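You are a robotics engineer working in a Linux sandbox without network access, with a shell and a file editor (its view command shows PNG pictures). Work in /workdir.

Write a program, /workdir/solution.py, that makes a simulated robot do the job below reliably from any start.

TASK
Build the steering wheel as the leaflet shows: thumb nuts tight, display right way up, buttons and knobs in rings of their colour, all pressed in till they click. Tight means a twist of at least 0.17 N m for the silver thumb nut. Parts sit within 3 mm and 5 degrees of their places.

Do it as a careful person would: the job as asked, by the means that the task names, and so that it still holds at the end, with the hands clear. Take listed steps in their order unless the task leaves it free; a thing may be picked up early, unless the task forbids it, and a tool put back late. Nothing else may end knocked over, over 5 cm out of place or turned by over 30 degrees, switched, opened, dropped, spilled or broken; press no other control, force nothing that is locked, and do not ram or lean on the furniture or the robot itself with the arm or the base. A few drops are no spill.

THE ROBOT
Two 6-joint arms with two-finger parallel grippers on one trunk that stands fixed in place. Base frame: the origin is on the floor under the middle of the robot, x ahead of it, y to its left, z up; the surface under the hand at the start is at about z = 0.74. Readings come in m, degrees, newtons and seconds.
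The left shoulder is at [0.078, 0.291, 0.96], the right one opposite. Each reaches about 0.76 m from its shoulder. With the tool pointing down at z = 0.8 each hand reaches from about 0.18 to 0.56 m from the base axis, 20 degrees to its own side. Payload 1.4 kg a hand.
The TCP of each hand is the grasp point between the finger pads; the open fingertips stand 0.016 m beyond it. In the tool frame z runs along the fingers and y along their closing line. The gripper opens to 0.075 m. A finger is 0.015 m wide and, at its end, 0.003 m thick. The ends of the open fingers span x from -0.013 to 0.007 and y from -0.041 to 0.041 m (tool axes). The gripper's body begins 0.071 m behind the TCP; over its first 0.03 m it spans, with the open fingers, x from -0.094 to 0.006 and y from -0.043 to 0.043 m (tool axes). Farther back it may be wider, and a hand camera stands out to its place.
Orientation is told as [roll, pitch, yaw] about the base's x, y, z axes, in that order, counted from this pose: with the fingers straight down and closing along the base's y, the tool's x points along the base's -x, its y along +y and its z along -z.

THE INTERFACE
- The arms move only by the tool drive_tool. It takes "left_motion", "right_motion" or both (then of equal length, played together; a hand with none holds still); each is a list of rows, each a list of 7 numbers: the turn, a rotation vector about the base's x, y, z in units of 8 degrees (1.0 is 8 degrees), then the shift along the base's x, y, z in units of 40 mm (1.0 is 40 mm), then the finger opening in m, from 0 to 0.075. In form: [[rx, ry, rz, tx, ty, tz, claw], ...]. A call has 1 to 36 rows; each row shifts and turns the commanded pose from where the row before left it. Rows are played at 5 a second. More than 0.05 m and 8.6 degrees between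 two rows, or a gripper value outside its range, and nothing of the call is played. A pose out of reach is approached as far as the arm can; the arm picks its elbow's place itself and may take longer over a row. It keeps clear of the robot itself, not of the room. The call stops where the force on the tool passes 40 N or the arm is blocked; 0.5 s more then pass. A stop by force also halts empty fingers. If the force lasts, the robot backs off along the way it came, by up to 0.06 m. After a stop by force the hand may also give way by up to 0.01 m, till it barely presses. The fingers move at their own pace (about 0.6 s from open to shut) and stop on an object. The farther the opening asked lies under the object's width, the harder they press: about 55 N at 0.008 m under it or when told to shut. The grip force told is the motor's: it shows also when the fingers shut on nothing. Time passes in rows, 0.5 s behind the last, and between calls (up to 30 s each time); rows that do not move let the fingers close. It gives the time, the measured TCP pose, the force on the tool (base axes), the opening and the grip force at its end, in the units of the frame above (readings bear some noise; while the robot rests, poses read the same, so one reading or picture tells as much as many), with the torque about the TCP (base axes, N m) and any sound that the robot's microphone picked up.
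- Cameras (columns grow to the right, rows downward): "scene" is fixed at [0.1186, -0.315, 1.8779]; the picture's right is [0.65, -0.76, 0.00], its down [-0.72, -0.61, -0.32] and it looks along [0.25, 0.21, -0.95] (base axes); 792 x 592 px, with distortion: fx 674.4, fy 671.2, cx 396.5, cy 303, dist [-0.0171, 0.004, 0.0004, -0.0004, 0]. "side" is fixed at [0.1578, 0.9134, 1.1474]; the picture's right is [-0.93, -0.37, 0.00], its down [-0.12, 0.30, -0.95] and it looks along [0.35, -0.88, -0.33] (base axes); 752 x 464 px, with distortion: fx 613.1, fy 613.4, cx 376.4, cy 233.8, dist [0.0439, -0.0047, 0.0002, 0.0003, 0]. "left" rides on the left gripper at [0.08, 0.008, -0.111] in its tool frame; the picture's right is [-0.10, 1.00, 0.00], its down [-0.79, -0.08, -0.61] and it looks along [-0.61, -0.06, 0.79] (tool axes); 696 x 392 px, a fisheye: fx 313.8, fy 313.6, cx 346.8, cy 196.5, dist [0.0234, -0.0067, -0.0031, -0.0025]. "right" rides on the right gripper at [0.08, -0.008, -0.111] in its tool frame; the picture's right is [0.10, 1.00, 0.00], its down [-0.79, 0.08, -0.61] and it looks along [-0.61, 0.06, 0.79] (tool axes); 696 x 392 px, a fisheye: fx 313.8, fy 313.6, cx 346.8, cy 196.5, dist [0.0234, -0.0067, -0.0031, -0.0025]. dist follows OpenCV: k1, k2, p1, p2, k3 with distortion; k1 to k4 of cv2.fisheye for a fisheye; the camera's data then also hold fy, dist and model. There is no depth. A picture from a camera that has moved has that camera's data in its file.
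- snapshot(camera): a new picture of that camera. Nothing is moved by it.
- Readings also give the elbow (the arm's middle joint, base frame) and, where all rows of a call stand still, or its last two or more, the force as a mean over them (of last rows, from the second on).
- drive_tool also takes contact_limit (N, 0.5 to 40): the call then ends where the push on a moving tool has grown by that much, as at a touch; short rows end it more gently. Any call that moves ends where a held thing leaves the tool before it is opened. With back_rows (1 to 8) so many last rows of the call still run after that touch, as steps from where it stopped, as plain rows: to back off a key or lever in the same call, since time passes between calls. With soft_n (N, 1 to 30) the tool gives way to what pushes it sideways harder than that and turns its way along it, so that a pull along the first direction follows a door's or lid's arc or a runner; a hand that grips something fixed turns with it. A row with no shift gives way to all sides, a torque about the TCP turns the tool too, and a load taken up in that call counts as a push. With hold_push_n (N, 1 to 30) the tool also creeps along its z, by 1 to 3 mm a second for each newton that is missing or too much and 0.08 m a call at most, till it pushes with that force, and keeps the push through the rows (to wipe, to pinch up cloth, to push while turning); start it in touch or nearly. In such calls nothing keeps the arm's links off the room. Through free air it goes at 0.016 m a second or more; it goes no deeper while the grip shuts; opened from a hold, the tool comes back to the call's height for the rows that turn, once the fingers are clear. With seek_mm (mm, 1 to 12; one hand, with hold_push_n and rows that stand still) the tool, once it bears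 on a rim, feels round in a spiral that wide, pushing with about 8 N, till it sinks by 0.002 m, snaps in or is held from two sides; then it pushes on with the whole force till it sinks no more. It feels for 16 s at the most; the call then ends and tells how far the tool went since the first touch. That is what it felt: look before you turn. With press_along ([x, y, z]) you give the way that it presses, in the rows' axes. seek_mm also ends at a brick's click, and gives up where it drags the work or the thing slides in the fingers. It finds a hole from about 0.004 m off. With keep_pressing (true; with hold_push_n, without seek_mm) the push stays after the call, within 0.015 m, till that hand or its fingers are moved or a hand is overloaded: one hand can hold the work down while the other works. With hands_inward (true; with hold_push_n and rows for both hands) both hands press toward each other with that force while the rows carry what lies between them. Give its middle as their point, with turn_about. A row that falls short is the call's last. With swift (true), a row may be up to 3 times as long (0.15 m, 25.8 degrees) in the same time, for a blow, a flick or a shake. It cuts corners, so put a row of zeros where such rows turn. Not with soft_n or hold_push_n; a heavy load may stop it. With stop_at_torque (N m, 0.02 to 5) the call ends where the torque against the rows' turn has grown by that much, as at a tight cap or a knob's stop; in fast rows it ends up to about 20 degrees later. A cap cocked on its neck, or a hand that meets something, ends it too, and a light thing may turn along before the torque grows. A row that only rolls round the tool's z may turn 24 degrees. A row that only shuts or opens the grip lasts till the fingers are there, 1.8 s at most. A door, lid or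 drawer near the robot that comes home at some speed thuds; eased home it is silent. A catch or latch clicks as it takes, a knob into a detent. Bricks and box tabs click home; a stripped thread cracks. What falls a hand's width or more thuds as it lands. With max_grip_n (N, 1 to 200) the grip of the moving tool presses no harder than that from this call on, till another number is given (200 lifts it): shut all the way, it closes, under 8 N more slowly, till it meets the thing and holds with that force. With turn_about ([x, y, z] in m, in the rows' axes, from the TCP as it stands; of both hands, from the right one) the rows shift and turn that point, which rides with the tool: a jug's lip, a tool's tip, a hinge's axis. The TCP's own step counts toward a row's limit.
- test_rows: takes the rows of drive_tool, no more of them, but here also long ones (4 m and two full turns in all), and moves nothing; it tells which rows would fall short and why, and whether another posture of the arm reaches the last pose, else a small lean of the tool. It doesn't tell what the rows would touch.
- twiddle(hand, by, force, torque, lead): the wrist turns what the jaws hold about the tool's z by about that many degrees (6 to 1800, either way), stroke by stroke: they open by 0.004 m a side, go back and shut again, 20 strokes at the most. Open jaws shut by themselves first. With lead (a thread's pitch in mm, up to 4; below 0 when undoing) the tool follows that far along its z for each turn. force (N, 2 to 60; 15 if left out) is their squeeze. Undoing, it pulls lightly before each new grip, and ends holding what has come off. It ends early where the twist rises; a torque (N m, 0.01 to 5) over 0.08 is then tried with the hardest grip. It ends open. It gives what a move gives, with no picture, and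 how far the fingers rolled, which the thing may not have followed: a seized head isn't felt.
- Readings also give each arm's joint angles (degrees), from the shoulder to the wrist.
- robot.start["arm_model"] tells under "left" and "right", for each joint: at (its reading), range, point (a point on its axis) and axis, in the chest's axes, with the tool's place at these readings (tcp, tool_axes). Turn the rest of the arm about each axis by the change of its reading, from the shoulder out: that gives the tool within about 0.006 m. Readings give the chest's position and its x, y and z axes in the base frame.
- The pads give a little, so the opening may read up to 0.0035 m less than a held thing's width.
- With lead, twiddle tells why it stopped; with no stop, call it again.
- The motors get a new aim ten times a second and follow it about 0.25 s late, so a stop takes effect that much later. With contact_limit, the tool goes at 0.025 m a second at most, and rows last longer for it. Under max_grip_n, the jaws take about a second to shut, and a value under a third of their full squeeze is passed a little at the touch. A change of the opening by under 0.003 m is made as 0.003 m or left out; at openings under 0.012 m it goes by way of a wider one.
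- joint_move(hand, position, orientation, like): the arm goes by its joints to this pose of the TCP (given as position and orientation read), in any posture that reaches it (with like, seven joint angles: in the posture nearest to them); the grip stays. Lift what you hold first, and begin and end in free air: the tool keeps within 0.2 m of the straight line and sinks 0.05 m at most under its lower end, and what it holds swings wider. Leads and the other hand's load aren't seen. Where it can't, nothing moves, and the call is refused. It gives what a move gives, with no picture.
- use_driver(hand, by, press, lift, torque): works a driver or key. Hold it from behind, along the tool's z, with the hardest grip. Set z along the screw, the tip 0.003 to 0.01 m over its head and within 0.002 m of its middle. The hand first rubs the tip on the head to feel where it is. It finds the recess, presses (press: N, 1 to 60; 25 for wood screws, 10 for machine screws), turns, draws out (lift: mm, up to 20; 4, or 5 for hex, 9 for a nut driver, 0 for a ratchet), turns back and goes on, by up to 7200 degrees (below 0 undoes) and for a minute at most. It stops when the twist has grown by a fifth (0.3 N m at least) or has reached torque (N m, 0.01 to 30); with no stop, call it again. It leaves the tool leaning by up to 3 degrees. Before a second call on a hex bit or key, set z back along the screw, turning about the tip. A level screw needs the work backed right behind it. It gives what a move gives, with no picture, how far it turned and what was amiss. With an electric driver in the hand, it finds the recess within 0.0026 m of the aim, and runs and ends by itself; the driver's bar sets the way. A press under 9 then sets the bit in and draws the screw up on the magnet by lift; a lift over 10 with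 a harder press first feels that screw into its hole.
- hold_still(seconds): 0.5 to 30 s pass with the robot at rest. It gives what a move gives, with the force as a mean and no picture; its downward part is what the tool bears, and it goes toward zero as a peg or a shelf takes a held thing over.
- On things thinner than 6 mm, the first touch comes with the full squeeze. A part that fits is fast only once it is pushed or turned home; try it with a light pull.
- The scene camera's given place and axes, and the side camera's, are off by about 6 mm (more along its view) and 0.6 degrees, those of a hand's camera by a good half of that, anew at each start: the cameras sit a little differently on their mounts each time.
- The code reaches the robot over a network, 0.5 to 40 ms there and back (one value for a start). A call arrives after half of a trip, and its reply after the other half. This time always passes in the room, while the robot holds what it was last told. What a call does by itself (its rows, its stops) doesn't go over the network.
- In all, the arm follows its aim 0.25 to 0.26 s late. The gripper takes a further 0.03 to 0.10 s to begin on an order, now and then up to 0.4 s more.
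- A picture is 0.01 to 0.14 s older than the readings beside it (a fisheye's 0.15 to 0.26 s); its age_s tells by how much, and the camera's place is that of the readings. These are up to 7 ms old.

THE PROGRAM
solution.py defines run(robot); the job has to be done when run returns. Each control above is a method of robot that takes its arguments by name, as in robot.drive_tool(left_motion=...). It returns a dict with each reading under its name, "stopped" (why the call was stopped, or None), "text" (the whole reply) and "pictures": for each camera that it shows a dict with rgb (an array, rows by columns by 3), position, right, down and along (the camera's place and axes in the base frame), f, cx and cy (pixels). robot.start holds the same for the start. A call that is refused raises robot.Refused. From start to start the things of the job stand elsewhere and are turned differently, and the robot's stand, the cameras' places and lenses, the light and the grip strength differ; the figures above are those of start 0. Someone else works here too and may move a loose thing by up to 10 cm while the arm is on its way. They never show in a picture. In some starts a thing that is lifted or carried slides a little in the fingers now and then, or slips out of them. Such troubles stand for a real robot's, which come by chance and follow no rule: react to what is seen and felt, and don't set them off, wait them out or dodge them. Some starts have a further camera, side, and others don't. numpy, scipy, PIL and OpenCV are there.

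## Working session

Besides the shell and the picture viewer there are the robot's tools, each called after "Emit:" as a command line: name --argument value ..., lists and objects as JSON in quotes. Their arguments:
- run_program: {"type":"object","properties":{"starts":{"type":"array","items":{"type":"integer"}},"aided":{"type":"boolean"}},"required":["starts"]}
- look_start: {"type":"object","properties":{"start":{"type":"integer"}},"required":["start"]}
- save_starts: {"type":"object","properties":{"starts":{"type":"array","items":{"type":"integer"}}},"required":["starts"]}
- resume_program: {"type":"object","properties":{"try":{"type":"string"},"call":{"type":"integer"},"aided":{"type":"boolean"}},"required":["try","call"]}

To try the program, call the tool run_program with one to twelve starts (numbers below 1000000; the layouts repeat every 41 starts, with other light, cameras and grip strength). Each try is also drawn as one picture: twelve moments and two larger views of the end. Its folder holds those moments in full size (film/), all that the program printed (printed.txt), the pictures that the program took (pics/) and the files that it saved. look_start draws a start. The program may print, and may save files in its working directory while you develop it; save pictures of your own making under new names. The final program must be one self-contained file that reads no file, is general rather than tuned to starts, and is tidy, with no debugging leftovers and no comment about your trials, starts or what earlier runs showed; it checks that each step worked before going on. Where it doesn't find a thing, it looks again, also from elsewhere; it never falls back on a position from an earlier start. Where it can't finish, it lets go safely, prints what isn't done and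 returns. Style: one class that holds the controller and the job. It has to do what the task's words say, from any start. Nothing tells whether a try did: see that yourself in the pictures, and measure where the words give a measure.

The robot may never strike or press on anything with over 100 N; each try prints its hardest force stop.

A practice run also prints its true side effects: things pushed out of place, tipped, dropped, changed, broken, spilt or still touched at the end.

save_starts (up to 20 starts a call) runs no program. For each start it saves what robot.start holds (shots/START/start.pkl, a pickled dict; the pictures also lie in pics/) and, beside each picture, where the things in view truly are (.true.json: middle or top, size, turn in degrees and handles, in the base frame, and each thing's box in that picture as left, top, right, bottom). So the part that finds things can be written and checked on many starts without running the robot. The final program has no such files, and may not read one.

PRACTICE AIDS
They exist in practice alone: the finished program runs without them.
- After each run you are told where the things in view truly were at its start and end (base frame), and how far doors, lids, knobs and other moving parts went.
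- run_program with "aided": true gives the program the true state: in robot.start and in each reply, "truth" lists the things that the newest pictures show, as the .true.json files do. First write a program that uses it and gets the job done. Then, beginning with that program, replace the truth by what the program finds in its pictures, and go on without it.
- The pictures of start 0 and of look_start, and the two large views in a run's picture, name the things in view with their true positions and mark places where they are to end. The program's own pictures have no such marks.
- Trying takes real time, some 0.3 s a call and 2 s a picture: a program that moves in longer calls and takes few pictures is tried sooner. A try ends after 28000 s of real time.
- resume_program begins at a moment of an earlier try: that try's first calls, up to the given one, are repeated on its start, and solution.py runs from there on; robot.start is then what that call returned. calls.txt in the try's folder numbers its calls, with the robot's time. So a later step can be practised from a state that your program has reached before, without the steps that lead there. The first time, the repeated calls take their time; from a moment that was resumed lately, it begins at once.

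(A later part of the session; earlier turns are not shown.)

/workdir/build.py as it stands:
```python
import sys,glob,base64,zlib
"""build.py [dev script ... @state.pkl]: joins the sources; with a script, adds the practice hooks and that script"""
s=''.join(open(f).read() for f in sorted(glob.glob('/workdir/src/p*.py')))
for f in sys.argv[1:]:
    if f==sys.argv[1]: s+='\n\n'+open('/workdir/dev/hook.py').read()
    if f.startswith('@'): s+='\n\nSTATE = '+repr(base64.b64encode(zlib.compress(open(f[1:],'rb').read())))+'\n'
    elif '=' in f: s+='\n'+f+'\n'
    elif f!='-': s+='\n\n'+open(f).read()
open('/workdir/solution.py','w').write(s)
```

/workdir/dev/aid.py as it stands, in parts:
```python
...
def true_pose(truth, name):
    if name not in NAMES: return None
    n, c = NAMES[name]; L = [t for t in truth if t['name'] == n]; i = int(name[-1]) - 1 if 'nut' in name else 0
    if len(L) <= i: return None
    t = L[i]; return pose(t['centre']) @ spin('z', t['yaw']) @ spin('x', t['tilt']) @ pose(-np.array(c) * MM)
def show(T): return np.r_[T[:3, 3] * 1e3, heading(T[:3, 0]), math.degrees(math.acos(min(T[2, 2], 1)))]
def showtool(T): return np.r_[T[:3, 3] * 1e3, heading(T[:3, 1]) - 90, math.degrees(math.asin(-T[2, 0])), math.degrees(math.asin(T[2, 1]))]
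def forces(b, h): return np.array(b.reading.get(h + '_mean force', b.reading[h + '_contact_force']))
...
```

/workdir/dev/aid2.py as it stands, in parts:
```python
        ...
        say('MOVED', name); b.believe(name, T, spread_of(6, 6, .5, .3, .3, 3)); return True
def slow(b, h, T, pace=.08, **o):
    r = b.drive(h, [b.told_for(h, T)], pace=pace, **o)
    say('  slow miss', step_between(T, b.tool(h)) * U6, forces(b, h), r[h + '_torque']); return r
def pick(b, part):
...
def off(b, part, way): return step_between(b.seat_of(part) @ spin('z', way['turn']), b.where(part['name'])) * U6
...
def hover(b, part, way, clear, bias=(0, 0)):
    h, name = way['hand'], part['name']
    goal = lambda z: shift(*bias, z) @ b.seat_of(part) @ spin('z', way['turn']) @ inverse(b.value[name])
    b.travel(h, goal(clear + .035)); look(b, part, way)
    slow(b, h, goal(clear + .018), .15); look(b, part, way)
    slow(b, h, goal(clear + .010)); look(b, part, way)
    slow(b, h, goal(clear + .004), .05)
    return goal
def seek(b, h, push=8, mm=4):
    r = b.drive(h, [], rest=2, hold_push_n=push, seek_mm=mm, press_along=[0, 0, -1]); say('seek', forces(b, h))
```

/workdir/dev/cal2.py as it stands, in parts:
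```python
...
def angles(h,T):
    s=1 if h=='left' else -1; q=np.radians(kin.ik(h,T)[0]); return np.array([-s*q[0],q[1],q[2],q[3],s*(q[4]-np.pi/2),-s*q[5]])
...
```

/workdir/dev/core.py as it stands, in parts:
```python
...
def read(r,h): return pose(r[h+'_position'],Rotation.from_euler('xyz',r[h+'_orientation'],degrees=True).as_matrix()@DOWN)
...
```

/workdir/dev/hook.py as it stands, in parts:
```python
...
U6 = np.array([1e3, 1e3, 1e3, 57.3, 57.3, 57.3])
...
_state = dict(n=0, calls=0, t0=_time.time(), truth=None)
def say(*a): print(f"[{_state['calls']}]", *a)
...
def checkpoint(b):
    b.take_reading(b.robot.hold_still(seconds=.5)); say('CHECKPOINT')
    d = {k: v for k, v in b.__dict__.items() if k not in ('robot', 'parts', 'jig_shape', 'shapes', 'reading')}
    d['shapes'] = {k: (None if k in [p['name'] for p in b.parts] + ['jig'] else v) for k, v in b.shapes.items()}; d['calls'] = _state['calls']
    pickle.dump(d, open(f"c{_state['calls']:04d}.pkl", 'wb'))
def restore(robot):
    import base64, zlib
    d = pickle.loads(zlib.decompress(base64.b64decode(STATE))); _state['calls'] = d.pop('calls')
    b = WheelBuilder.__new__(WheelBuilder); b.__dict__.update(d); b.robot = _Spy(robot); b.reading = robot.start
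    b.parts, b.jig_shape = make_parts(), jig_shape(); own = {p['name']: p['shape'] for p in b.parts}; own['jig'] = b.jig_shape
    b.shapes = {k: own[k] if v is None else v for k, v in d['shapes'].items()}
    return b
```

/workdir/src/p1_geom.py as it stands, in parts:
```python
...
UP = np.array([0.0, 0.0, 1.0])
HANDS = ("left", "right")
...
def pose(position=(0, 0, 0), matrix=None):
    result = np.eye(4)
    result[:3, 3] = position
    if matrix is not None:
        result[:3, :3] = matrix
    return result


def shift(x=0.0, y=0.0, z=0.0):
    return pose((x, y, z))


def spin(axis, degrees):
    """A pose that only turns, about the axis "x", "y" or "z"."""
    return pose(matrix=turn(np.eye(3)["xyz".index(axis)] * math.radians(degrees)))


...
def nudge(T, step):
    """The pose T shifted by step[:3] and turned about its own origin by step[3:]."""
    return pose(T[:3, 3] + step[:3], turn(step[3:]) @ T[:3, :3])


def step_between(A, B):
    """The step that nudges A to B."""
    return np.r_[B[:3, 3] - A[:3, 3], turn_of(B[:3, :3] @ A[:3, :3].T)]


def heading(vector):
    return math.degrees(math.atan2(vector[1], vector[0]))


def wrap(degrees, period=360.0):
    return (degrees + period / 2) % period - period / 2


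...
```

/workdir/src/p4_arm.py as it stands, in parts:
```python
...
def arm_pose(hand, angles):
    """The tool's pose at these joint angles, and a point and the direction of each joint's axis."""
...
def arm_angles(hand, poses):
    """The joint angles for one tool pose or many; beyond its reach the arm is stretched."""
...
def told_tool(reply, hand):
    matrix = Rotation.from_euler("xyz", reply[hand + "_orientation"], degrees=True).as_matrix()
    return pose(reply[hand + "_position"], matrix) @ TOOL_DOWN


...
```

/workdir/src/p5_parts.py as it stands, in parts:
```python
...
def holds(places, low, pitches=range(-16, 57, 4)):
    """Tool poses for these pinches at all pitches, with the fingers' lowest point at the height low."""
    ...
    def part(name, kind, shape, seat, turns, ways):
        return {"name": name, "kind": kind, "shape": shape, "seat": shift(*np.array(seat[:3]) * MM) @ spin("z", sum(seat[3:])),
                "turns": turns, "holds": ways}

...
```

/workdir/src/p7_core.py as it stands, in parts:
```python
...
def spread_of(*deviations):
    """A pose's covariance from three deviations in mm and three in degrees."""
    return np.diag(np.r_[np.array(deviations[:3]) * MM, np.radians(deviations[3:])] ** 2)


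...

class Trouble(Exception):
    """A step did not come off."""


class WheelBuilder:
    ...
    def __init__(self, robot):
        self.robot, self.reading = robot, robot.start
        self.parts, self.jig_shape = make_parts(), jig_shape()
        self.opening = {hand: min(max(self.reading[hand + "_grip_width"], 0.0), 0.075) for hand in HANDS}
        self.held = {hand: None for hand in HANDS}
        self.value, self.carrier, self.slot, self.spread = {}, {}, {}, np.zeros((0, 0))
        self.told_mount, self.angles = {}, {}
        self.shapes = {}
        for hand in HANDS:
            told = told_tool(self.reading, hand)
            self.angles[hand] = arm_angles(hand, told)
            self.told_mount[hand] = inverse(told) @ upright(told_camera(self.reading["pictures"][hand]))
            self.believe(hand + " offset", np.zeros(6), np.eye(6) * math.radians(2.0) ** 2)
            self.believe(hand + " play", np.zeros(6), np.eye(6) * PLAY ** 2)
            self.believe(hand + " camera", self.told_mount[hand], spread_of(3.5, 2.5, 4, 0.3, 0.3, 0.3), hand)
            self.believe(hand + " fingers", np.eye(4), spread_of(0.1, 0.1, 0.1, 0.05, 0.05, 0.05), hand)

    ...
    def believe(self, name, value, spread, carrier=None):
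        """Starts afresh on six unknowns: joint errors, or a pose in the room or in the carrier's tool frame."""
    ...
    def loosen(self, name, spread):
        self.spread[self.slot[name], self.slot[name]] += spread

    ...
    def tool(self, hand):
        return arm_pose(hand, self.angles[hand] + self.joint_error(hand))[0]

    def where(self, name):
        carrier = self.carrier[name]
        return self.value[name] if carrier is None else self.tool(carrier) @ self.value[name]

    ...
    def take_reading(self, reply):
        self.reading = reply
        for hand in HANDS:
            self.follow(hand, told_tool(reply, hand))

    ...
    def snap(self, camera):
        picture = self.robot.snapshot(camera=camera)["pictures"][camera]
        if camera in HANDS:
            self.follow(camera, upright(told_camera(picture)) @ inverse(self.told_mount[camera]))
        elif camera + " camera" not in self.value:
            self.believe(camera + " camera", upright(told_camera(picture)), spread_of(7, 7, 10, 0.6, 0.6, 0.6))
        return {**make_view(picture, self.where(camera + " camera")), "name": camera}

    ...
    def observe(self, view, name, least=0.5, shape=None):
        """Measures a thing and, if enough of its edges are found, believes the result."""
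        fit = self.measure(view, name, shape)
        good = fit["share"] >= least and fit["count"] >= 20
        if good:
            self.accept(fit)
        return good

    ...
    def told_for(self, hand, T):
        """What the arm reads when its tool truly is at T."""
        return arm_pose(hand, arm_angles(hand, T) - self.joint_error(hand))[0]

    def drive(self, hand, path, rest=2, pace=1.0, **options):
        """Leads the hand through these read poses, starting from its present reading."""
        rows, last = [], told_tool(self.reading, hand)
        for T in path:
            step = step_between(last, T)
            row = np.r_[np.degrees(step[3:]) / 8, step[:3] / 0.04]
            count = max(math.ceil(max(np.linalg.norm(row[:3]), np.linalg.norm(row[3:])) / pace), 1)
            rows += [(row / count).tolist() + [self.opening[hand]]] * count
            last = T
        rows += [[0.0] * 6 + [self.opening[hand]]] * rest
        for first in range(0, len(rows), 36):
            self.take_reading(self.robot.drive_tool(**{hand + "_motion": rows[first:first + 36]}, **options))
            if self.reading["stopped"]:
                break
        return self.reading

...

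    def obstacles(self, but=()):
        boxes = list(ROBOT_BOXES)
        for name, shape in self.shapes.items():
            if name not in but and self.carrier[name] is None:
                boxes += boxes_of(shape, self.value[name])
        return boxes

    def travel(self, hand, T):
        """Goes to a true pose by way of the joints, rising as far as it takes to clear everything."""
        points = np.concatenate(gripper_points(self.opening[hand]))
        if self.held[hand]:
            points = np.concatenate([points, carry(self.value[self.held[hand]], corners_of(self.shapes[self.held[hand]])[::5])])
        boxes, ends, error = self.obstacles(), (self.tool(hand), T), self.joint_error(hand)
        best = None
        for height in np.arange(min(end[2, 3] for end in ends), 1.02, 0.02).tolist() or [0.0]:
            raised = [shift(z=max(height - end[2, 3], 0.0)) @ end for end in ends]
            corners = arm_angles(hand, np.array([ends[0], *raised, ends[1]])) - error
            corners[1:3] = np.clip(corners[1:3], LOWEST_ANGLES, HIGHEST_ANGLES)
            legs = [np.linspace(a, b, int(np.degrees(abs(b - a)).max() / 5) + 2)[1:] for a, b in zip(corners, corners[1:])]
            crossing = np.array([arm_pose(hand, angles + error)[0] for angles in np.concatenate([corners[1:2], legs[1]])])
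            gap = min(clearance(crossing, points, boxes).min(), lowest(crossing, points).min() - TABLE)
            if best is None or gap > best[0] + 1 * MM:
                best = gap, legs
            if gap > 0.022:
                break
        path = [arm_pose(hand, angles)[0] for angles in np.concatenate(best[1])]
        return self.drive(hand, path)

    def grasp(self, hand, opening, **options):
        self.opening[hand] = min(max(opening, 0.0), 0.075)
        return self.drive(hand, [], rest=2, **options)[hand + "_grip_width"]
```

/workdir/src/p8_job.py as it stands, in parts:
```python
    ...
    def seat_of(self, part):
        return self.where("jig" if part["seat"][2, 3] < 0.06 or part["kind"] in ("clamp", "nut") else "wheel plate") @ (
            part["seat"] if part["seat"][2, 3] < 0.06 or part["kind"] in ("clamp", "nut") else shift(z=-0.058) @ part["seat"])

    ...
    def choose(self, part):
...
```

```bash
cd /workdir; cut -c1-170 runs/014_start0/printed.txt | head -75
```

```text
[150] 4 [-80 135] 22
[150] 8 [-80 135] 44
[150] 12 [-70 125] 40
[150] 16 [-65 120] 38
[150] 20 [-65 120] 38
[150] 28 [-60 115] 36
[150] 36 [-55 110] 34
[152] swing 110 0.032 [ 5.4  9.1  6.3  2.9  0.2 -2. ] [-2.   1.3 -0.1] [0.01, -0.02, -0.02] 0.0316 0.0 285.6
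[153] swing -50 0.019 [ 5.  -3.2  5.  -1.9 -1.4  1.9] [-2.  -3.7 -0.2] [-0.05, 0.02, 0.03] 0.0204 9.1 289.4
[154] [(0.815, -33.0, 0)]
[155] swing 110 0.032 [ 7.1 11.8  6.9  3.   0.1 -3. ] [-2.2  0.8 -0.3] [0.08, -0.02, -0.04] 0.0325 0.0 292.1
[156]   reply drive_tool stopped in row 2 (right hand): the held thing left the tool; the commanded pose is now the measured one 
[156] swing -50 0.019 [  3.9   3.2   5.4  -1.6  -2.3 160.2] [0.4 0.2 1.1] [-0.03, -0.03, 0.05] 0.0182 6.5 293.6
[157] [(0.815, -21.0, 0)]
[158]   reply drive_tool  {'right hand out of reach, approached as far as the arm can': 'row 3 (row 3: joint 4, 6 at its end (1 is at the shoulder); short by 0.001 m and 
[158] swing 110 0.032 [-1.2  8.2  7.4  1.5  1.3 27. ] [-2.9 -1.8 -0.3] [0.03, -0.01, -0.01] 0.0322 0.0 295.1
[159] swing -50 0.019 [ 4.8  1.   7.4 -3.5 -2.8 33.1] [-0.6 -3.6  0.2] [-0.07, -0.04, 0.02] 0.0207 9.2 297.7
[160] [(0.815, -171.0, 0)]
[161] swing 110 0.032 [ 6.2 15.1  9.5  2.9 -0.4 25.1] [-1.2  0.4  2.6] [0.01, 0.03, 0.0] 0.0316 0.2 300.2
[162] swing -50 0.02 [ 3.7  9.8  8.7 -1.  -3.3 32.3] [-0.9 -1.7  0.1] [0.03, 0.01, 0.01] 0.0196 0.0 303.1
[163] [(0.815, -173.0, 0)]
[164] swing 110 0.032 [-1.8  9.2  7.7  2.   1.4 26.5] [-1.5 -0.5 -0.1] [0.05, 0.03, -0.01] 0.0316 0.0 306.0
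[165]   reply drive_tool stopped in row 5 (right hand): the held thing left the tool; the commanded pose is now the measured one 
[165] swing -50 0.018 [ -0.9   8.2   5.7  -1.2  -5.  146.7] [-1.1 -0.1 -0.1] [0.03, -0.01, 0.02] 0.0176 0.1 308.1
[166] [(0.815, -170.0, 0)]
[167]   reply drive_tool  {'right hand out of reach, approached as far as the arm can': 'row 4 (row 4: joint 4, 6 at its end (1 is at the shoulder); short by 0.002 m and 
[167] swing 110 0.032 [-6.3 12.9  7.9  3.5  1.6 28.2] [-3.8 -2.  -0.3] [0.07, -0.04, 0.0] 0.0316 0.1 309.6
[168] swing -50 0.019 [-5.1 17.1  9.2 -1.6 -4.4 33.6] [-2.4  0.   0.3] [0.02, -0.04, 0.03] 0.0185 0.1 312.6
[169] [(0.815, -164.0, 0)]
[170] swing 110 0.032 [-3.  14.2  7.3  3.7  1.3 26. ] [-2.2 -0.9  0.1] [0.03, 0.04, 0.02] 0.0325 0.0 315.3
[171] swing -50 0.019 [-4.4 18.2  9.4 -0.9 -4.6 30.9] [-0.7  0.4  0.9] [0.05, 0.03, 0.03] 0.0182 0.0 318.4
[172] [(0.816, 8.0, 0)]
[173] swing 110 0.032 [ -4.3 -14.4   9.8  -3.3   3.1  24.4] [-0.4 -5.6  6.3] [-0.15, -0.23, -0.08] 0.0322 0.0 321.0
[174]   reply drive_tool stopped in row 9 (right hand): the held thing left the tool; the commanded pose is now the measured one 
[174] swing -50 0.019 [ 1.7  1.6 12.7 -5.6 -5.3 86.4] [-1.6 -0.2  2.4] [-0.02, -0.01, 0.0] 0.0185 0.0 323.6
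[175] [(0.816, -161.0, 0)]
[176]   reply drive_tool  {'right hand out of reach, approached as far as the arm can': 'row 7 (row 7: joint 6 at its end (1 is at the shoulder); short by 0.002 m and 6.0
[176] swing 110 0.032 [ 4.1  7.2 14.2  5.1 -0.3 26.2] [-2.7 -1.   0.3] [0.02, -0.02, 0.01] 0.0325 0.1 325.7
[177] swing -50 0.019 [ 1.2  8.5 14.8 -4.6 -3.8 32. ] [-2.  -1.   0.1] [0.01, 0.02, 0.0] 0.0185 0.1 328.6
[178] [(0.816, -161.0, 0)]
[179] swing 110 0.032 [ 8.3  9.2 14.1  5.  -1.3 25.1] [-2.  -0.7 -0.6] [0.02, -0.01, -0.03] 0.0325 0.0 331.4
[180] swing -50 0.019 [ 0.5  8.9 15.  -4.7 -3.8 31.9] [-2.  -1.2  0.1] [0.04, -0.06, 0.04] 0.0185 0.1 334.1
[181] [(0.816, -161.0, 0)]
[182] swing 110 0.032 [ 2.3  7.1 14.5  5.1 -0.1 26.5] [-3.6 -0.4  0.2] [0.01, -0.01, 0.0] 0.0325 0.0 337.0
[183] swing -50 0.019 [ 1.5  9.4 14.6 -4.8 -3.6 31.9] [-1.6 -1.5 -0.6] [0.07, 0.0, -0.01] 0.0185 0.1 339.9
[184] [(0.816, -160.0, 0)]
[185] swing 110 0.032 [ 7.   9.3 14.6  5.3 -1.2 25. ] [-2.8 -0.9  0.1] [0.02, -0.03, 0.03] 0.0325 0.1 342.6
[186] swing -50 0.019 [ 1.8  9.2 15.3 -4.8 -3.7 31.8] [-1.9 -1.2 -0.4] [0.04, 0.0, -0.03] 0.0185 0.0 345.6
[187] [(0.816, -160.0, 0)]
[188] swing 110 0.032 [-0.7  6.5 15.5  5.3  0.4 27.8] [-0.8 -0.3  1.4] [0.04, 0.03, -0.06] 0.0325 0.1 348.6
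[189] swing -50 0.019 [ 1.3  8.5 15.2 -4.7 -4.1 30.1] [-1.9 -1.6  0.1] [0.05, -0.01, 0.04] 0.0185 0.0 351.6
[190] [(0.816, -160.0, 0)]
[191] swing 110 0.032 [ 8.1 10.2 15.6  5.7 -1.6 25.1] [-2.1 -1.2  0.3] [0.01, 0.03, -0.01] 0.0325 0.0 354.4
[192] swing -50 0.019 [ 2.8 10.1 15.3 -4.6 -3.9 31.9] [-1.4 -0.9  0.5] [0.01, 0.0, 0.01] 0.0193 0.1 357.3
[193] [(0.816, -159.0, 0)]
[194] swing 110 0.032 [ 9.5 11.  14.7  5.5 -1.9 25.1] [-1.3  0.   0.6] [0.02, -0.01, 0.02] 0.0322 0.1 360.1
[195] swing -50 0.019 [ 1.   8.1 16.  -4.8 -3.7 29.4] [-1.9 -2.   0.5] [0.02, -0.04, 0.05] 0.0193 0.1 363.2
[196] [(0.816, -159.0, 0)]
[197] swing 110 0.032 [ 9.  10.4 15.2  5.8 -2.2 25.3] [-0.5  0.5  0.7] [0.0, -0.01, -0.04] 0.0319 0.0 365.9
[198] swing -50 0.019 [ 2.4  9.4 15.8 -4.8 -4.1 31.8] [-2.6 -0.7  0.5] [0.08, -0.02, 0.02] 0.019 0.0 368.8
[199] [(0.816, -155.0, 0)]
[200] CHECKPOINT
[201] swing 60 0.032 [ 3.4  4.3 16.   3.  -4.9 25. ] [-2.1 -0.6  0.8] [0.01, -0.05, -0.02] 0.0319 0.1 372.2
[202] swing 50 0.02 [-2.3  6.6 14.2  3.5 -4.9 29.9] [2.4 0.9 3.3] [0.01, 0.01, -0.03] 0.0199 0.0 373.7
[203] swing 40 0.02 [-1.7  7.8 14.4  3.  -5.6 30.1] [2.2 1.5 4.7] [0.0, -0.02, 0.03] 0.0199 0.2 374.6
[204] swing 20 0.02 [ 0.7  9.2 15.1  1.3 -6.8 30.3] [0.7 1.3 2.3] [-0.04, -0.02, 0.02] 0.0199 0.0 375.9
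[205] swing 0 0.02 [ 1.9  9.  15.4 -1.  -7.  30. ] [2.7 2.  2.4] [-0.02, 0.02, 0.06] 0.0199 0.1 377.2
[206] [(0.816, -154.0, 0)]
[207] swing 60 0.032 [ 2.4  4.6 15.3  3.1 -4.8 25.3] [-2.5 -2.5  0.4] [0.01, -0.03, -0.01] 0.0319 0.0 379.0
[208] swing 50 0.019 [-2.8  6.8 14.3  3.3 -4.6 30. ] [1.  0.8 3.8] [0.05, 0.0, 0.03] 0.0188 0.1 380.5
[209] swing 40 0.019 [-1.7  8.  14.2  2.8 -5.3 30.1] [2.  0.6 3.6] [0.05, -0.02, 0.03] 0.0188 0.1 381.4
[210] swing 20 0.019 [ 0.5  9.  15.   1.3 -6.8 30.2] [2.6 2.  3.4] [-0.01, 0.0, 0.04] 0.0188 0.0 382.8
[211] swing 0 0.019 [ 1.3  9.  15.4 -0.9 -7.  30. ] [-0.4  0.   1.8] [-0.02, 0.0, 0.04] 0.0188 0.1 384.1
[212] [(0.816, -154.0, 0)]
[213] swing 60 0.032 [-0.4  4.  14.7  2.9 -4.3 27.2] [-1.2 -1.  -0.2] [-0.03, -0.05, 0.01] 0.0319 0.0 386.0
```

```bash
cd /workdir && python - <<'E'
s=open('src/p7_core.py').read()
i=s.index('    def drive(self'); j=s.index('    def obstacles(')
s=s[:i]+'''    def drive(self, hand, path, trust=0.0, openings=None, **options):
        """Plays a row for each of these read poses. Trust says how far the reading at the end tells where the arm rests."""
        rows, last = [], self.aim[hand]
        for T, opening in zip(path, openings or [self.opening[hand]] * len(path)):
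            step = step_between(last, T)
            rows.append([*np.degrees(step[3:]) / 8, *step[:3] / 0.04, opening])
            last, self.opening[hand] = T, opening
        for first in range(0, len(rows), 36):
            self.take_reading(self.robot.drive_tool(**{hand + "_motion": np.array(rows[first:first + 36]).tolist()}, **options))
            if self.reading["stopped"] or any("out of reach" in key for key in self.reading):
                trust = 1.0
                break
        self.aim[hand] = nudge(last, trust * step_between(last, told_tool(self.reading, hand)))
        return self.reading

    def line_to(self, hand, T, pace):
        """Read poses on the straight way to a true pose; pace is the share of a full row that each may take."""
        step = step_between(self.aim[hand], self.told_for(hand, T))
        length = max(np.linalg.norm(step[:3]) / 0.04, math.degrees(np.linalg.norm(step[3:])) / 8)
        return [nudge(self.aim[hand], share * step) for share in eased(length / pace)]

    def glide(self, hand, T, pace=0.12, trust=0.7, **options):
        path = self.line_to(hand, T, pace)
        return self.drive(hand, path + path[-1:], trust, **options)

'''+s[j:]
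s=s.replace('''        path = [arm_pose(hand, angles)[0] for angles in np.concatenate(best[1])]
        return self.drive(hand, path)
''','''        way = [self.aim[hand]] + [arm_pose(hand, angles)[0] for angles in np.concatenate(best[1])]
        steps = [step_between(A, B) for A, B in zip(way, way[1:])]
        ends = np.cumsum([max(np.linalg.norm(step[:3]) / 0.04, math.degrees(np.linalg.norm(step[3:])) / 8, 1e-6) for step in steps])
        places = np.interp(eased(ends[-1] / 0.95) * ends[-1], np.r_[0, ends], np.arange(len(way)))
        path = [nudge(way[index], (place - index) * steps[index])
                for place, index in zip(places, np.minimum(places.astype(int), len(steps) - 1))]
        return self.drive(hand, path + path[-1:], 0.4)
''')
s=s.replace('''        return self.drive(hand, [], rest=2, **options)[hand + "_grip_width"]''','''        return self.drive(hand, [self.aim[hand]], **options)[hand + "_grip_width"]''')
s=s.replace('''        self.told_mount, self.angles = {}, {}''','''        self.told_mount, self.angles, self.aim = {}, {}, {}''')
s=s.replace('''            self.angles[hand] = arm_angles(hand, told)
            self.told_mount''','''            self.angles[hand], self.aim[hand] = arm_angles(hand, told), told
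            self.told_mount''')
s=s.replace('''class Trouble(''','''def eased(length):
    """The shares of a way of this length after each row; no row goes farther than 1, and the first and last go less."""
    count = 1
    while True:
        speeds = np.minimum(np.minimum(np.arange(1, count + 1) / 2.0, np.arange(count, 0, -1) / 4.0), 1.0)
        if speeds.sum() >= length:
            return np.cumsum(speeds) / speeds.sum()
        count += 1


class Trouble(''')
open('src/p7_core.py','w').write(s)
s=open('dev/aid2.py').read()
s=s.replace("r = b.drive(h, [b.told_for(h, T)], pace=pace, **o)","r = b.glide(h, T, pace, **o)").replace("b.drive(h, [], rest=2, hold_push_n","b.drive(h, [b.aim[h]] * 2, 1., hold_push_n").replace("pace=.08","pace=.12")
open('dev/aid2.py','w').write(s)
s=open('dev/hook.py').read()
s=s.replace("    return b\n","    if 'aim' not in d: b.aim = {h: told_tool(b.reading, h) for h in HANDS}\n    return b\n")
open('dev/hook.py','w').write(s)
E
cat > dev/e5.py <<'E'
def nuts():
    return [(t['foot_top_z'][0], t['yaw'], t['tilt']) for t in _state['truth'] if 'nut' in t['name'] and t['centre'][2] > .8]
def run(robot):
    b = restore(robot); part = b.parts[4]; h = 'right'; name = part['name']
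    b.held[h] = None; b.shapes.pop(name); seat = b.seat_of(part)[:3, 3]
    say(forces(b, h), showtool(b.tool(h)))
    b.drive(h, [b.aim[h]] * 3, 1., soft_n=1); say('soft', forces(b, h), showtool(b.tool(h)))
    b.grasp(h, .036); say('open', forces(b, h), showtool(b.tool(h)))
    rise = .006; turned = 0; P = holds([((0, 0), 0, 22, 0)], 4, [10])['poses'][0]
    true_at = lambda yaw: pose(seat + UP * rise) @ spin('z', yaw) @ P
    at = lambda yaw: b.told_for(h, true_at(yaw))
    def swing(a, c, rate, opening, wait=1, trust=0, rest=0, **o):
        path = [at(a)] * wait + [at(a + (c - a) * s) for s in eased(abs(c - a) / rate)] + [at(c)] * rest
        b.opening[h] = opening; b.drive(h, path, trust, swift=True, **o)
        say(f'swing {c} {opening}', step_between(path[-1], told_tool(b.reading, h)) * U6, forces(b, h), b.reading[h + '_torque'], b.reading[h + '_grip_width'], b.reading[h + '_gripper_force'], b.reading['time'])
        return heading(b.tool(h)[:3, 1]) - 90 - heading(true_at(0)[:3, 1]) + 90
    yaw = 115
    slow(b, h, true_at(yaw), .4); slow(b, h, true_at(yaw))
    for k, rate in enumerate([10, 14, 18, 22] + [14] * 12):
        swing(yaw, 120, rate, .036, trust=.4, rest=1); yaw = wrap(swing(120, -65, rate, .018, 2, stop_at_torque=.3)); turned += 185; rise = max(.006 - turned / 360e3, 0)
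        b.snap(h); say(nuts(), yaw)
        if b.reading['stopped'] and k > 8: break
    checkpoint(b)
    for squeeze in (.020, .019, .018, .017, .015, 0):
        swing(yaw, 60, 14, .036, trust=.4, rest=1)
        for a in (60, 50, 40): swing(a, a - (10 if a > 40 else 30), 5, squeeze, 2 if a == 60 else 0)
        yaw = 10; b.snap(h); say(nuts())
E
python build.py dev/aid.py dev/aid2.py dev/e5.py @runs/013_start0/c0149.pkl
```

```text
(no output)
```

Emit:
resume_program --try "013_start0" --call 149 --aided true

```text
start 0: the program ran to its end; ended at 449 s after 77 calls; force stops 0; side effects: wheel nut0 is still touched; picture: runs/015_start0/film.png
truly, at the start (base frame, m): shift paddle bar middle [0.327, 0.292, 0.764], turned -74.0 degrees; wheel spacer middle [0.337, -0.379, 0.747], turned -5.0 degrees; steering wheel plate middle [0.522, 0.268, 0.764], turned -104.0 degrees; clamp plate middle [0.229, -0.356, 0.744], turned -53.0 degrees; silver thumb nut middle [0.353, 0.045, 0.746], turned 146.0 degrees; silver thumb nut middle [0.361, -0.024, 0.746], turned -61.0 degrees; silver thumb nut middle [0.375, -0.159, 0.746], turned -78.0 degrees; red push button middle [0.213, -0.041, 0.749], turned 163.0 degrees; yellow push button middle [0.338, 0.093, 0.749], turned -95.0 degrees; white push button middle [0.343, -0.082, 0.749], turned -3.0 degrees; green push button middle [0.252, -0.003, 0.749], turned 5.0 degrees; orange push button middle [0.35, -0.272, 0.749], turned 16.0 degrees; blue push button middle [0.288, -0.021, 0.758], turned -90.0 degrees; purple rotary knob middle [0.46, -0.385, 0.755], turned -90.0 degrees; gold rotary knob middle [0.536, -0.503, 0.751], turned -2.0 degrees; dash display middle [0.527, -0.415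, 0.756], turned -90.0 degrees
truly, at the end (base frame, m): shift paddle bar middle [0.487, -0.045, 0.782], turned -89.0 degrees; steering wheel plate middle [0.498, -0.045, 0.8], turned -90.0 degrees; clamp plate middle [0.479, -0.045, 0.806], turned -91.0 degrees; silver thumb nut middle [0.497, -0.072, 0.816], turned 90.0 degrees; silver thumb nut middle [0.361, -0.024, 0.746], turned -61.0 degrees; silver thumb nut middle [0.375, -0.159, 0.746], turned -78.0 degrees; red push button middle [0.213, -0.041, 0.749], turned 163.0 degrees; yellow push button middle [0.338, 0.093, 0.749], turned -95.0 degrees; white push button middle [0.343, -0.082, 0.749], turned -3.0 degrees; green push button middle [0.252, -0.003, 0.749], turned 5.0 degrees; orange push button middle [0.35, -0.272, 0.749], turned 16.0 degrees; blue push button middle [0.288, -0.021, 0.758], turned -90.0 degrees; purple rotary knob middle [0.46, -0.385, 0.755], turned -90.0 degrees; gold rotary knob middle [0.536, -0.503, 0.751], turned -2.0 degrees; dash display middle [0.527, -0.415, 0.756], turned -90.0 degrees; wheel grip middle [0.647, -0.399, 0.754], turned 40.0 degrees
.01, 0.06, 0.16] 0.0213 7.2 407.4
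[199] swing 40 0.02 [ 1.4 -0.6  0.1 -0.3 -0.2  2.1] [3.9 0.7 3.9] [0.01, 0.0, 0.16] 0.0218 11.2 408.8
[200] swing 10 0.02 [ 1.8 -0.1  0.2 -0.2 -0.3  1.3] [-3.2 -2.4 -1.2] [0.03, 0.01, 0.03] 0.0213 8.4 410.9
[201] [(0.81, 121.0, 0)]
[202] swing 60 0.036 [ 4.2 -0.8  2.3 -0.2 -0.8 -0.4] [-0.3 -0.1  1. ] [-0.06, -0.03, 0.0] 0.0361 0.0 413.2
[203] swing 50 0.019 [ 1.5 -0.7  0.7  0.  -0.2  2.4] [-2.2 -2.3  0.2] [0.03, -0.07, 0.21] 0.021 13.3 414.9
[204] swing 40 0.019 [ 1.7 -0.5  1.  -0.2 -0.5  2.9] [-2.4 -2.8  0.2] [0.01, -0.04, 0.22] 0.0216 17.5 416.2
[205] swing 10 0.019 [ 0.8  0.3  0.5 -0.  -0.5  1.2] [-0.7 -0.9  0.7] [0.02, -0.02, 0.02] 0.021 14.7 418.4
[206] [(0.81, 121.0, 0)]
[207] swing 60 0.036 [-0.3 -1.  -0.3 -0.2 -0.3 -0.1] [-1.8 -1.4 -2.1] [0.01, 0.0, -0.03] 0.0361 0.0 420.5
[208] swing 50 0.018 [-0.4 -1.2 -0.3 -0.2  0.1  2.7] [-1.9 -2.4  0.2] [0.04, -0.02, 0.23] 0.0207 19.3 422.2
[209] swing 40 0.018 [ 0.8 -1.1 -0.3 -0.4 -0.3  3.1] [-3.1 -2.8 -0.2] [-0.01, 0.02, 0.3] 0.0216 23.4 423.5
[210] swing 10 0.018 [ 1.6  0.6  0.1  0.2 -0.6  1. ] [-0.4 -0.9  0.2] [0.03, -0.02, 0.01] 0.021 19.7 425.9
[211] [(0.81, 120.0, 0)]
[212] swing 60 0.036 [ 1.6 -0.8  0.3 -0.  -0.3 -0.1] [-0.3 -1.  -0.4] [-0.01, -0.04, -0.01] 0.0358 0.0 428.2
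[213] swing 50 0.017 [ 0.1 -0.6  0.1  0.1  0.   2.6] [-1.4 -1.9  0.2] [0.0, -0.02, 0.23] 0.0207 25.1 429.9
[214] swing 40 0.017 [ 0.7  0.   0.2 -0.2 -0.3  3.4] [4.2 0.6 2.4] [0.07, 0.07, 0.31] 0.0213 27.6 431.2
[215] swing 10 0.017 [ 1.2  1.2 -0.1  0.3 -0.5  1.6] [-2.3 -1.8  0.6] [0.0, 0.01, 0.0] 0.021 25.8 433.3
[216] [(0.81, 119.0, 0)]
[217] swing 60 0.036 [ 0.9 -0.7  0.7  0.  -0.3 -0.2] [1.1 0.4 0.6] [0.0, -0.08, -0.06] 0.0358 0.1 435.7
[218] swing 50 0.015 [ 0.8 -0.   0.6 -0.1  0.   2.6] [-2.6 -2.   0. ] [0.04, 0.01, 0.19] 0.0204 34.9 437.4
[219] swing 40 0.015 [ 1.5 -0.5  0.5 -0.1 -0.4  4.4] [4.1 1.2 4.3] [0.0, 0.11, 0.53] 0.0207 35.0 438.7
[220] swing 10 0.015 [ 0.2 -0.5  0.4  0.2 -0.4  3. ] [3.4 1.1 3.1] [-0.03, 0.02, 0.21] 0.0216 40.9 440.8
[221] [(0.81, 109.0, 0)]
[222] swing 60 0.036 [ 0.1 -1.  -0.4 -0.1 -0.1 -0.1] [-1.9 -1.1 -1.1] [-0.02, -0.03, -0.01] 0.0358 0.1 443.6
[223] swing 50 0 [ 0.3  0.3  0.3 -0.2 -0.   2.5] [3.1 0.4 2.9] [0.01, 0.09, 0.13] 0.0213 55.2 445.3
[224] swing 40 0 [ 1.7  0.6  0.2  0.1 -0.4  2.7] [3.4 1.7 3.3] [-0.05, 0.05, 0.25] 0.0204 55.0 446.6
[225] swing 10 0 [ 2.3 -0.7  0.3 -0.3 -0.9  6.1] [3.8 0.6 2.1] [0.04, 0.06, 0.78] 0.0207 55.0 448.7
[226] [(0.81, 90.0, 0)]
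```

```bash
cd /workdir; cut -c1-170 runs/015_start0/printed.txt | head -50
```

```text
[149] [-1.8 -2.5  3.6] [490.6 -75.5 836.3  28.5  10.6  -0.8]
[150] soft [ 0.1 -0.9  4.7] [490.4 -75.5 836.5  28.6  10.6  -0.8]
[151] open [0.8 0.3 1.5] [494.3 -71.9 836.5  28.8  11.8  -0.4]
[152]   slow miss [ 5.   8.3 -0.2  0.4  1.  -0.4] [-2.6 -2.9 -1.1] [-0.01, -0.03, 0.03]
[153]   slow miss [-1.6  1.8 -4.4  0.2  1.2  0.2] [3.5 1.4 0. ] [0.01, 0.05, -0.03]
[154] swing 120 0.036 [ 1.8  2.1 -0.5  0.4 -0.1  0.1] [ 2.8  1.3 -0.1] [0.0, -0.03, -0.01] 0.0358 0.1 292.4
[155] swing -65 0.018 [ 1.8 -1.4 -1.6 -0.6  0.3  0.9] [ 2.8  0.7 -0.1] [0.01, 0.0, 0.05] 0.0221 27.4 298.5
[156] [(0.815, -65.0, 0)] -64.05184966328048
[157] swing 120 0.036 [ 0.9 -2.  -1.6 -0.3 -0.4 -0.2] [3.  1.2 0.1] [-0.02, -0.02, 0.0] 0.0361 0.1 302.6
[158] swing -65 0.018 [-0.3  2.5 -1.4  0.1  0.5  1.6] [-3.5 -1.1 -2.9] [0.12, -0.01, 0.04] 0.0218 26.7 306.8
[159] [(0.815, 111.0, 0)] -63.44223385723703
[160] swing 120 0.036 [ 1.9 -0.2 -0.8 -0.3 -0.4 -0.2] [ 1.1  1.2 -1. ] [-0.04, -0.02, 0.0] 0.0358 0.1 310.7
[161] swing -65 0.018 [ 0.7  0.9 -1.  -0.3  0.2  2.1] [-1.8 -1.1 -2.1] [0.05, -0.02, 0.09] 0.0216 21.2 314.2
[162] [(0.814, -73.0, 0)] -62.91388556365774
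[163] swing 120 0.036 [ 0.9 -0.2  1.3 -0.3 -0.1 -0.1] [-0.8 -1.2 -0.3] [0.03, -0.02, -0.03] 0.0358 0.1 317.4
[164] swing -65 0.018 [ 0.2  2.1  0.6 -0.4  0.   2.3] [-2.2 -1.3  0.7] [0.03, -0.05, 0.03] 0.0213 20.0 320.5
[165] [(0.814, 103.0, 0)] -62.692721903502274
[166] swing 120 0.036 [ 0.9 -0.   1.3 -0.1 -0.3 -0.1] [ 1.6  1.5 -0.2] [0.0, 0.02, -0.02] 0.0364 0.0 324.8
[167] swing -65 0.018 [ 0.4  2.1 -0.4 -0.4 -0.2  1.9] [ 1.1 -0.1 -1.2] [0.02, 0.02, 0.0] 0.0207 21.0 328.9
[168] [(0.813, -83.0, 0)] -63.05072247658504
[169] swing 120 0.036 [ 1.3 -0.   2.1  0.1 -0.4 -0. ] [-2.1 -1.7  0.6] [0.01, 0.0, -0.02] 0.0358 0.0 333.0
[170] swing -65 0.018 [ 0.7  1.1  1.5 -0.3 -0.6  1.9] [-1.4 -0.5  0.6] [-0.13, 0.03, 0.06] 0.0207 15.7 337.1
[171] [(0.813, 94.0, 0)] -63.06887101258093
[172] swing 120 0.036 [ 0.4  1.   2.4  0.1 -0.4  0.1] [-0.2 -0.2 -0.1] [-0.03, 0.02, 0.0] 0.0358 0.0 341.3
[173] swing -65 0.018 [ 0.5  0.7  2.  -0.3 -1.1  1.7] [0.4 1.2 1.7] [-0.03, 0.05, 0.04] 0.0207 16.2 345.5
[174] [(0.812, -86.0, 0)] -63.28289262221364
[175] swing 120 0.036 [ 0.1 -0.9 -0.7  0.  -0.1 -0.1] [ 0.4 -0.6 -0.2] [-0.07, -0.03, 0.0] 0.0358 0.0 349.7
[176] swing -65 0.018 [ 0.4  1.2 -1.4 -0.5 -1.   2. ] [1.7 0.  0.2] [-0.15, 0.12, 0.01] 0.021 17.5 353.8
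[177] [(0.812, 94.0, 0)] -62.99915563356129
[178] swing 120 0.036 [ 0.9  0.5  1.2  0.1 -0.2 -0. ] [-0.3 -0.3  0.6] [-0.03, 0.0, 0.0] 0.0358 0.0 357.9
[179] swing -65 0.018 [ 0.1  1.4  0.3 -0.3 -1.1  1.8] [-0.4 -1.  -0.3] [-0.11, -0.01, 0.03] 0.0207 15.6 362.1
[180] [(0.811, -86.0, 0)] -63.18286201175749
[181] swing 120 0.036 [-0.   0.2 -0.   0.1 -0.   0.2] [-0.5  0.  -0.3] [-0.01, 0.01, 0.0] 0.0358 0.0 366.3
[182] swing -65 0.018 [ 0.4  1.2 -0.7 -0.3 -1.2  1.4] [1.5 0.9 1.4] [-0.07, 0.04, 0.06] 0.021 17.6 370.6
[183] [(0.811, 94.0, 0)] -63.56353182587259
[184] swing 120 0.036 [ 0.5  0.4  0.8 -0.  -0.1  0.2] [-3.4 -1.3  0.2] [0.0, -0.03, -0.02] 0.0358 0.1 374.8
[185] swing -65 0.018 [ 0.5  1.   0.1 -0.4 -1.1  1.9] [3.1 0.8 4.9] [-0.11, 0.13, -0.01] 0.0207 15.9 378.9
[186] [(0.81, -86.0, 0)] -63.07892459881646
[187] swing 120 0.036 [-0.6 -0.3 -1.6 -0.1  0.2 -0.1] [2.5 0.8 1.7] [-0.01, -0.03, 0.0] 0.0358 0.0 383.5
[188] swing -65 0.018 [-0.7  3.5 -1.5  0.1 -0.5  2. ] [-2.1  0.8  0.9] [-0.01, 0.06, 0.13] 0.0218 29.3 388.1
[189] [(0.81, 127.0, 0)] -62.964461187021186
[190] swing 120 0.036 [ 0.2  0.4  0.3 -0.1 -0.2 -0. ] [1.1 1.5 0.6] [-0.04, -0.01, 0.0] 0.0358 0.0 392.2
[191] swing -65 0.018 [ 0.2  1.1 -0.8 -0.  -1.   2.9] [2.  0.7 1.8] [-0.04, 0.03, 0.2] 0.0221 28.4 396.4
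[192] [(0.81, 121.0, 0)] -62.07087205350575
[193] swing 120 0.036 [-0.2 -0.2  0.  -0.  -0.1  0. ] [1.6 0.9 0.2] [0.01, -0.03, -0.04] 0.0361 0.1 400.5
[194]   reply drive_tool stopped in row 6 (right hand): the torque grew by the amount asked; the commanded pose is now the measured one 
[194] swing -65 0.018 [  4.1   0.7   0.3  -4.6  -0.7 159.2] [-0.7 -0.2  1.4] [-0.01, 0.01, -0.03] 0.021 21.8 402.8
[195] [(0.81, 121.0, 0)] 94.31072889529872
[196] CHECKPOINT
[197] swing 60 0.036 [-3.1  0.4 -0.1  0.1  0.6  1.7] [ 2.4  1.1 -0.6] [-0.01, 0.02, 0.05] 0.0358 0.1 405.7
```

```bash
cd /workdir && cat > dev/e6.py <<'E'
def press(b, part, way, clear):
    h, name = way['hand'], part['name']
    goal = hover(b, part, way, clear)
    r = slow(b, h, goal(clear - .014), .08, contact_limit=4); look(b, part, way)
    t0 = b.reading['time']; seek(b, h, 8); say('took', b.reading['time'] - t0); look(b, part, way)
    for F in (20, 30):
        t0 = b.reading['time']; r = b.drive(h, [b.aim[h]] * 6, 1., hold_push_n=F, press_along=[0, 0, -1]); say('push', F, forces(b, h), r[h + '_torque'], b.reading['time'] - t0, off(b, part, way))
    look(b, part, way)
    slow(b, h, b.tool(h), .3)
    b.grasp(h, way['width'] + .010); b.held[h] = None
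    b.believe(name, b.seat_of(part), spread_of(.7, .7, 3, .3, .3, 1.2))
    slow(b, h, shift(z=.04) @ b.tool(h), .4); v = b.snap(h); b.observe(v, 'wheel plate'); b.observe(v, name)
    say('placed', step_between(b.seat_of(part), b.where(name)) * U6, show(true_pose(_state['truth'], name)))
def look(b, part, way):
    h, name = way['hand'], part['name']
    v = b.snap(h); b.loosen(name, spread_of(.3, .1, .3, .3, .5, .3)); b.observe(v, name); b.observe(v, 'wheel plate')
    T = true_pose(_state['truth'], name)
    say('off', off(b, part, way), 'true', show(T) if T is not None else '')
def run(robot):
    b = restore(robot); h = 'right'; b.grasp(h, .036); slow(b, h, shift(z=.05) @ b.tool(h), .5)
    P = {p['name']: p for p in b.parts}
    for name, clear in (('blue button', .012), ('purple knob', .008), ('gold knob', .008), ('display', .008)):
        part = P[name]
        if b.choose(part) is None: say('no way', name); continue
        way = pick(b, part); press(b, part, way, clear); checkpoint(b)
E
python build.py dev/aid.py dev/aid2.py dev/e6.py @runs/015_start0/c0196.pkl
```

```text
(no output)
```

Emit:
resume_program --try "015_start0" --call 196 --aided true

```text
start 0: the program ran to its end; ended at 594 s after 114 calls; force stops 0; side effects: none; picture: runs/016_start0/film.png
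truly, at the start (base frame, m): shift paddle bar middle [0.327, 0.292, 0.764], turned -74.0 degrees; wheel spacer middle [0.337, -0.379, 0.747], turned -5.0 degrees; steering wheel plate middle [0.522, 0.268, 0.764], turned -104.0 degrees; clamp plate middle [0.229, -0.356, 0.744], turned -53.0 degrees; silver thumb nut middle [0.353, 0.045, 0.746], turned 146.0 degrees; silver thumb nut middle [0.361, -0.024, 0.746], turned -61.0 degrees; silver thumb nut middle [0.375, -0.159, 0.746], turned -78.0 degrees; red push button middle [0.213, -0.041, 0.749], turned 163.0 degrees; yellow push button middle [0.338, 0.093, 0.749], turned -95.0 degrees; white push button middle [0.343, -0.082, 0.749], turned -3.0 degrees; green push button middle [0.252, -0.003, 0.749], turned 5.0 degrees; orange push button middle [0.35, -0.272, 0.749], turned 16.0 degrees; blue push button middle [0.288, -0.021, 0.758], turned -90.0 degrees; purple rotary knob middle [0.46, -0.385, 0.755], turned -90.0 degrees; gold rotary knob middle [0.536, -0.503, 0.751], turned -2.0 degrees; dash display middle [0.527, -0.415, 0.756], turned -90.0 degrees
truly, at the end (base frame, m): shift paddle bar middle [0.487, -0.045, 0.782], turned -89.0 degrees; steering wheel plate middle [0.498, -0.045, 0.8], turned -90.0 degrees; clamp plate middle [0.479, -0.045, 0.806], turned -91.0 degrees; silver thumb nut middle [0.497, -0.072, 0.816], turned 121.0 degrees; silver thumb nut middle [0.361, -0.024, 0.746], turned -61.0 degrees; silver thumb nut middle [0.375, -0.159, 0.746], turned -78.0 degrees; red push button middle [0.213, -0.041, 0.749], turned 163.0 degrees; yellow push button middle [0.338, 0.093, 0.749], turned -95.0 degrees; white push button middle [0.343, -0.082, 0.749], turned -3.0 degrees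; green push button middle [0.252, -0.003, 0.749], turned 5.0 degrees; orange push button middle [0.35, -0.272, 0.749], turned 16.0 degrees; blue push button middle [0.523, -0.107, 0.803], turned -106.0 degrees; purple rotary knob middle [0.451, 0.009, 0.805], turned -22.0 degrees; gold rotary knob middle [0.451, -0.099, 0.806], turned 45.0 degrees; dash display middle [0.55, -0.045, 0.807], turned -90.0 degrees; wheel grip middle [0.647, -0.399, 0.754], turned 40.0 degrees
0.2  1.1  1.6  0.2 -0.1  0. ] sd [1.8 1.5 2.2 0.3 0.4 0.3]
[295] off [-0.6 -2.5 22.5 -1.1  0.7  0.1] true [550.1 -49.  825.  -90.    1. ]
[296]   slow miss [-0.4 -1.2  0.4 -0.5  0.1 -0.2] [-0.5  0.3 -1. ] [-0.04, 0.02, -0.04]
[297]   see r display ok 0.75 n225 [-0.1 -0.2  0.1  0.   0.2 -0. ] sd [0.2 0.5 0.4 0.5 0.5 0.3]
[297]   see r wheel plate ok 1.00 n298 [-0.4  0.1 -0.   0.  -0.   0.2] sd [1.6 1.4 1.8 0.2 0.3 0.3]
[297] off [ 0.7 -1.9 18.1 -0.6  0.2 -0.4] true [551. -48. 820. -90.   0.]
[298]   slow miss [-0.  -1.4 -0.2 -0.2 -0.2 -0.4] [-0.1 -0.9 -1.6] [-0.04, 0.0, 0.01]
[299]   reply drive_tool stopped in row 6 (right hand): TOUCH 
[299]   slow miss [-0.1 -1.7 13.3 -0.2 -0.1 -0.4] [-1.1  0.4  2.5] [-0.02, 0.0, 0.04]
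[300]   see r display ok 0.72 n226 [-0.  -0.1  0.1 -0.   0.1 -0.1] sd [0.2 0.5 0.4 0.5 0.5 0.4]
[300]   see r wheel plate ok 0.99 n348 [-0.2 -0.7 -0.7 -0.   0.1 -0.1] sd [1.7 1.4 2.  0.2 0.4 0.2]
[300] off [ 1.3 -1.   7.7 -0.2 -0.2 -0.5] true [551. -47. 810. -90.   0.]
[301]   reply drive_tool stopped in row 2 (right hand): it sank and bears again, or is held from two sides; the commanded pose is now the measured one {'the right tool went since the first touch': [-0.0039, 0.0018, -0.0064]}
[301] seek [-0.   0.   7.5]
[301] took 14.399999999999977
[302]   see r display ok 0.72 n230 [ 0.  -0.1  0.4  0.3  0.3 -0.3] sd [0.2 0.5 0.4 0.5 0.5 0.4]
[302]   see r wheel plate ok 0.97 n362 [-0.8  1.4 -0.7 -0.  -0.   0.1] sd [2.4 2.3 2.7 0.3 0.5 0.4]
[302] off [-1.2  1.3  3.   1.6 -3.9 -0.7] true [549.3 -45.  805.  -90.    5. ]
[303] push 20 [-0.2 -2.4 15.9] [0.27, 0.49, 0.3] 1.8999999999999773 [-2.9  0.8  0.1  1.8 -3.9 -0.6]
[304] push 30 [-3.4 -5.  26.7] [0.25, 0.73, 0.38] 1.7000000000000455 [-4.9  0.1 -4.2  1.9 -3.6 -0.5]
[305]   see r display ok 0.90 n185 [ 0.  -0.2 -0.2 -0.6  0.4 -0.1] sd [0.2 0.5 0.4 0.5 0.5 0.4]
[305]   see r wheel plate ok 0.85 n368 [-2.5 -1.  -7.  -0.4  0.7 -0. ] sd [1.7 1.2 2.  0.2 0.4 0.2]
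[305] off [-1.1  1.3  3.   1.6 -4.1 -0.7] true [549.3 -45.  805.  -91.    5. ]
[306]   slow miss [-0.2 -0.  -0.4  0.1  0.1  0. ] [-5.8 -6.8 27.4] [0.26, 0.66, 0.41]
[308]   slow miss [  2.2   1.9 -21.9  -0.3   0.   -0. ] [-1.1 -1.6 -1.2] [0.02, -0.06, -0.01]
[309]   see r wheel plate ok 0.82 n420 [ 2.5  0.7  7.2  0.3 -0.7 -0.1] sd [2.  1.6 2.3 0.3 0.4 0.2]
[309]   see r display ok 0.66 n243 [-0.6  1.2  1.3 -0.3  0.2  0.3] sd [0.8 0.8 3.  0.3 0.3 1.2]
[309] placed [-0.5  0.9  1.3 -0.3  0.2  0.3] [550. -45. 803. -90.   0.]
[310] CHECKPOINT
```

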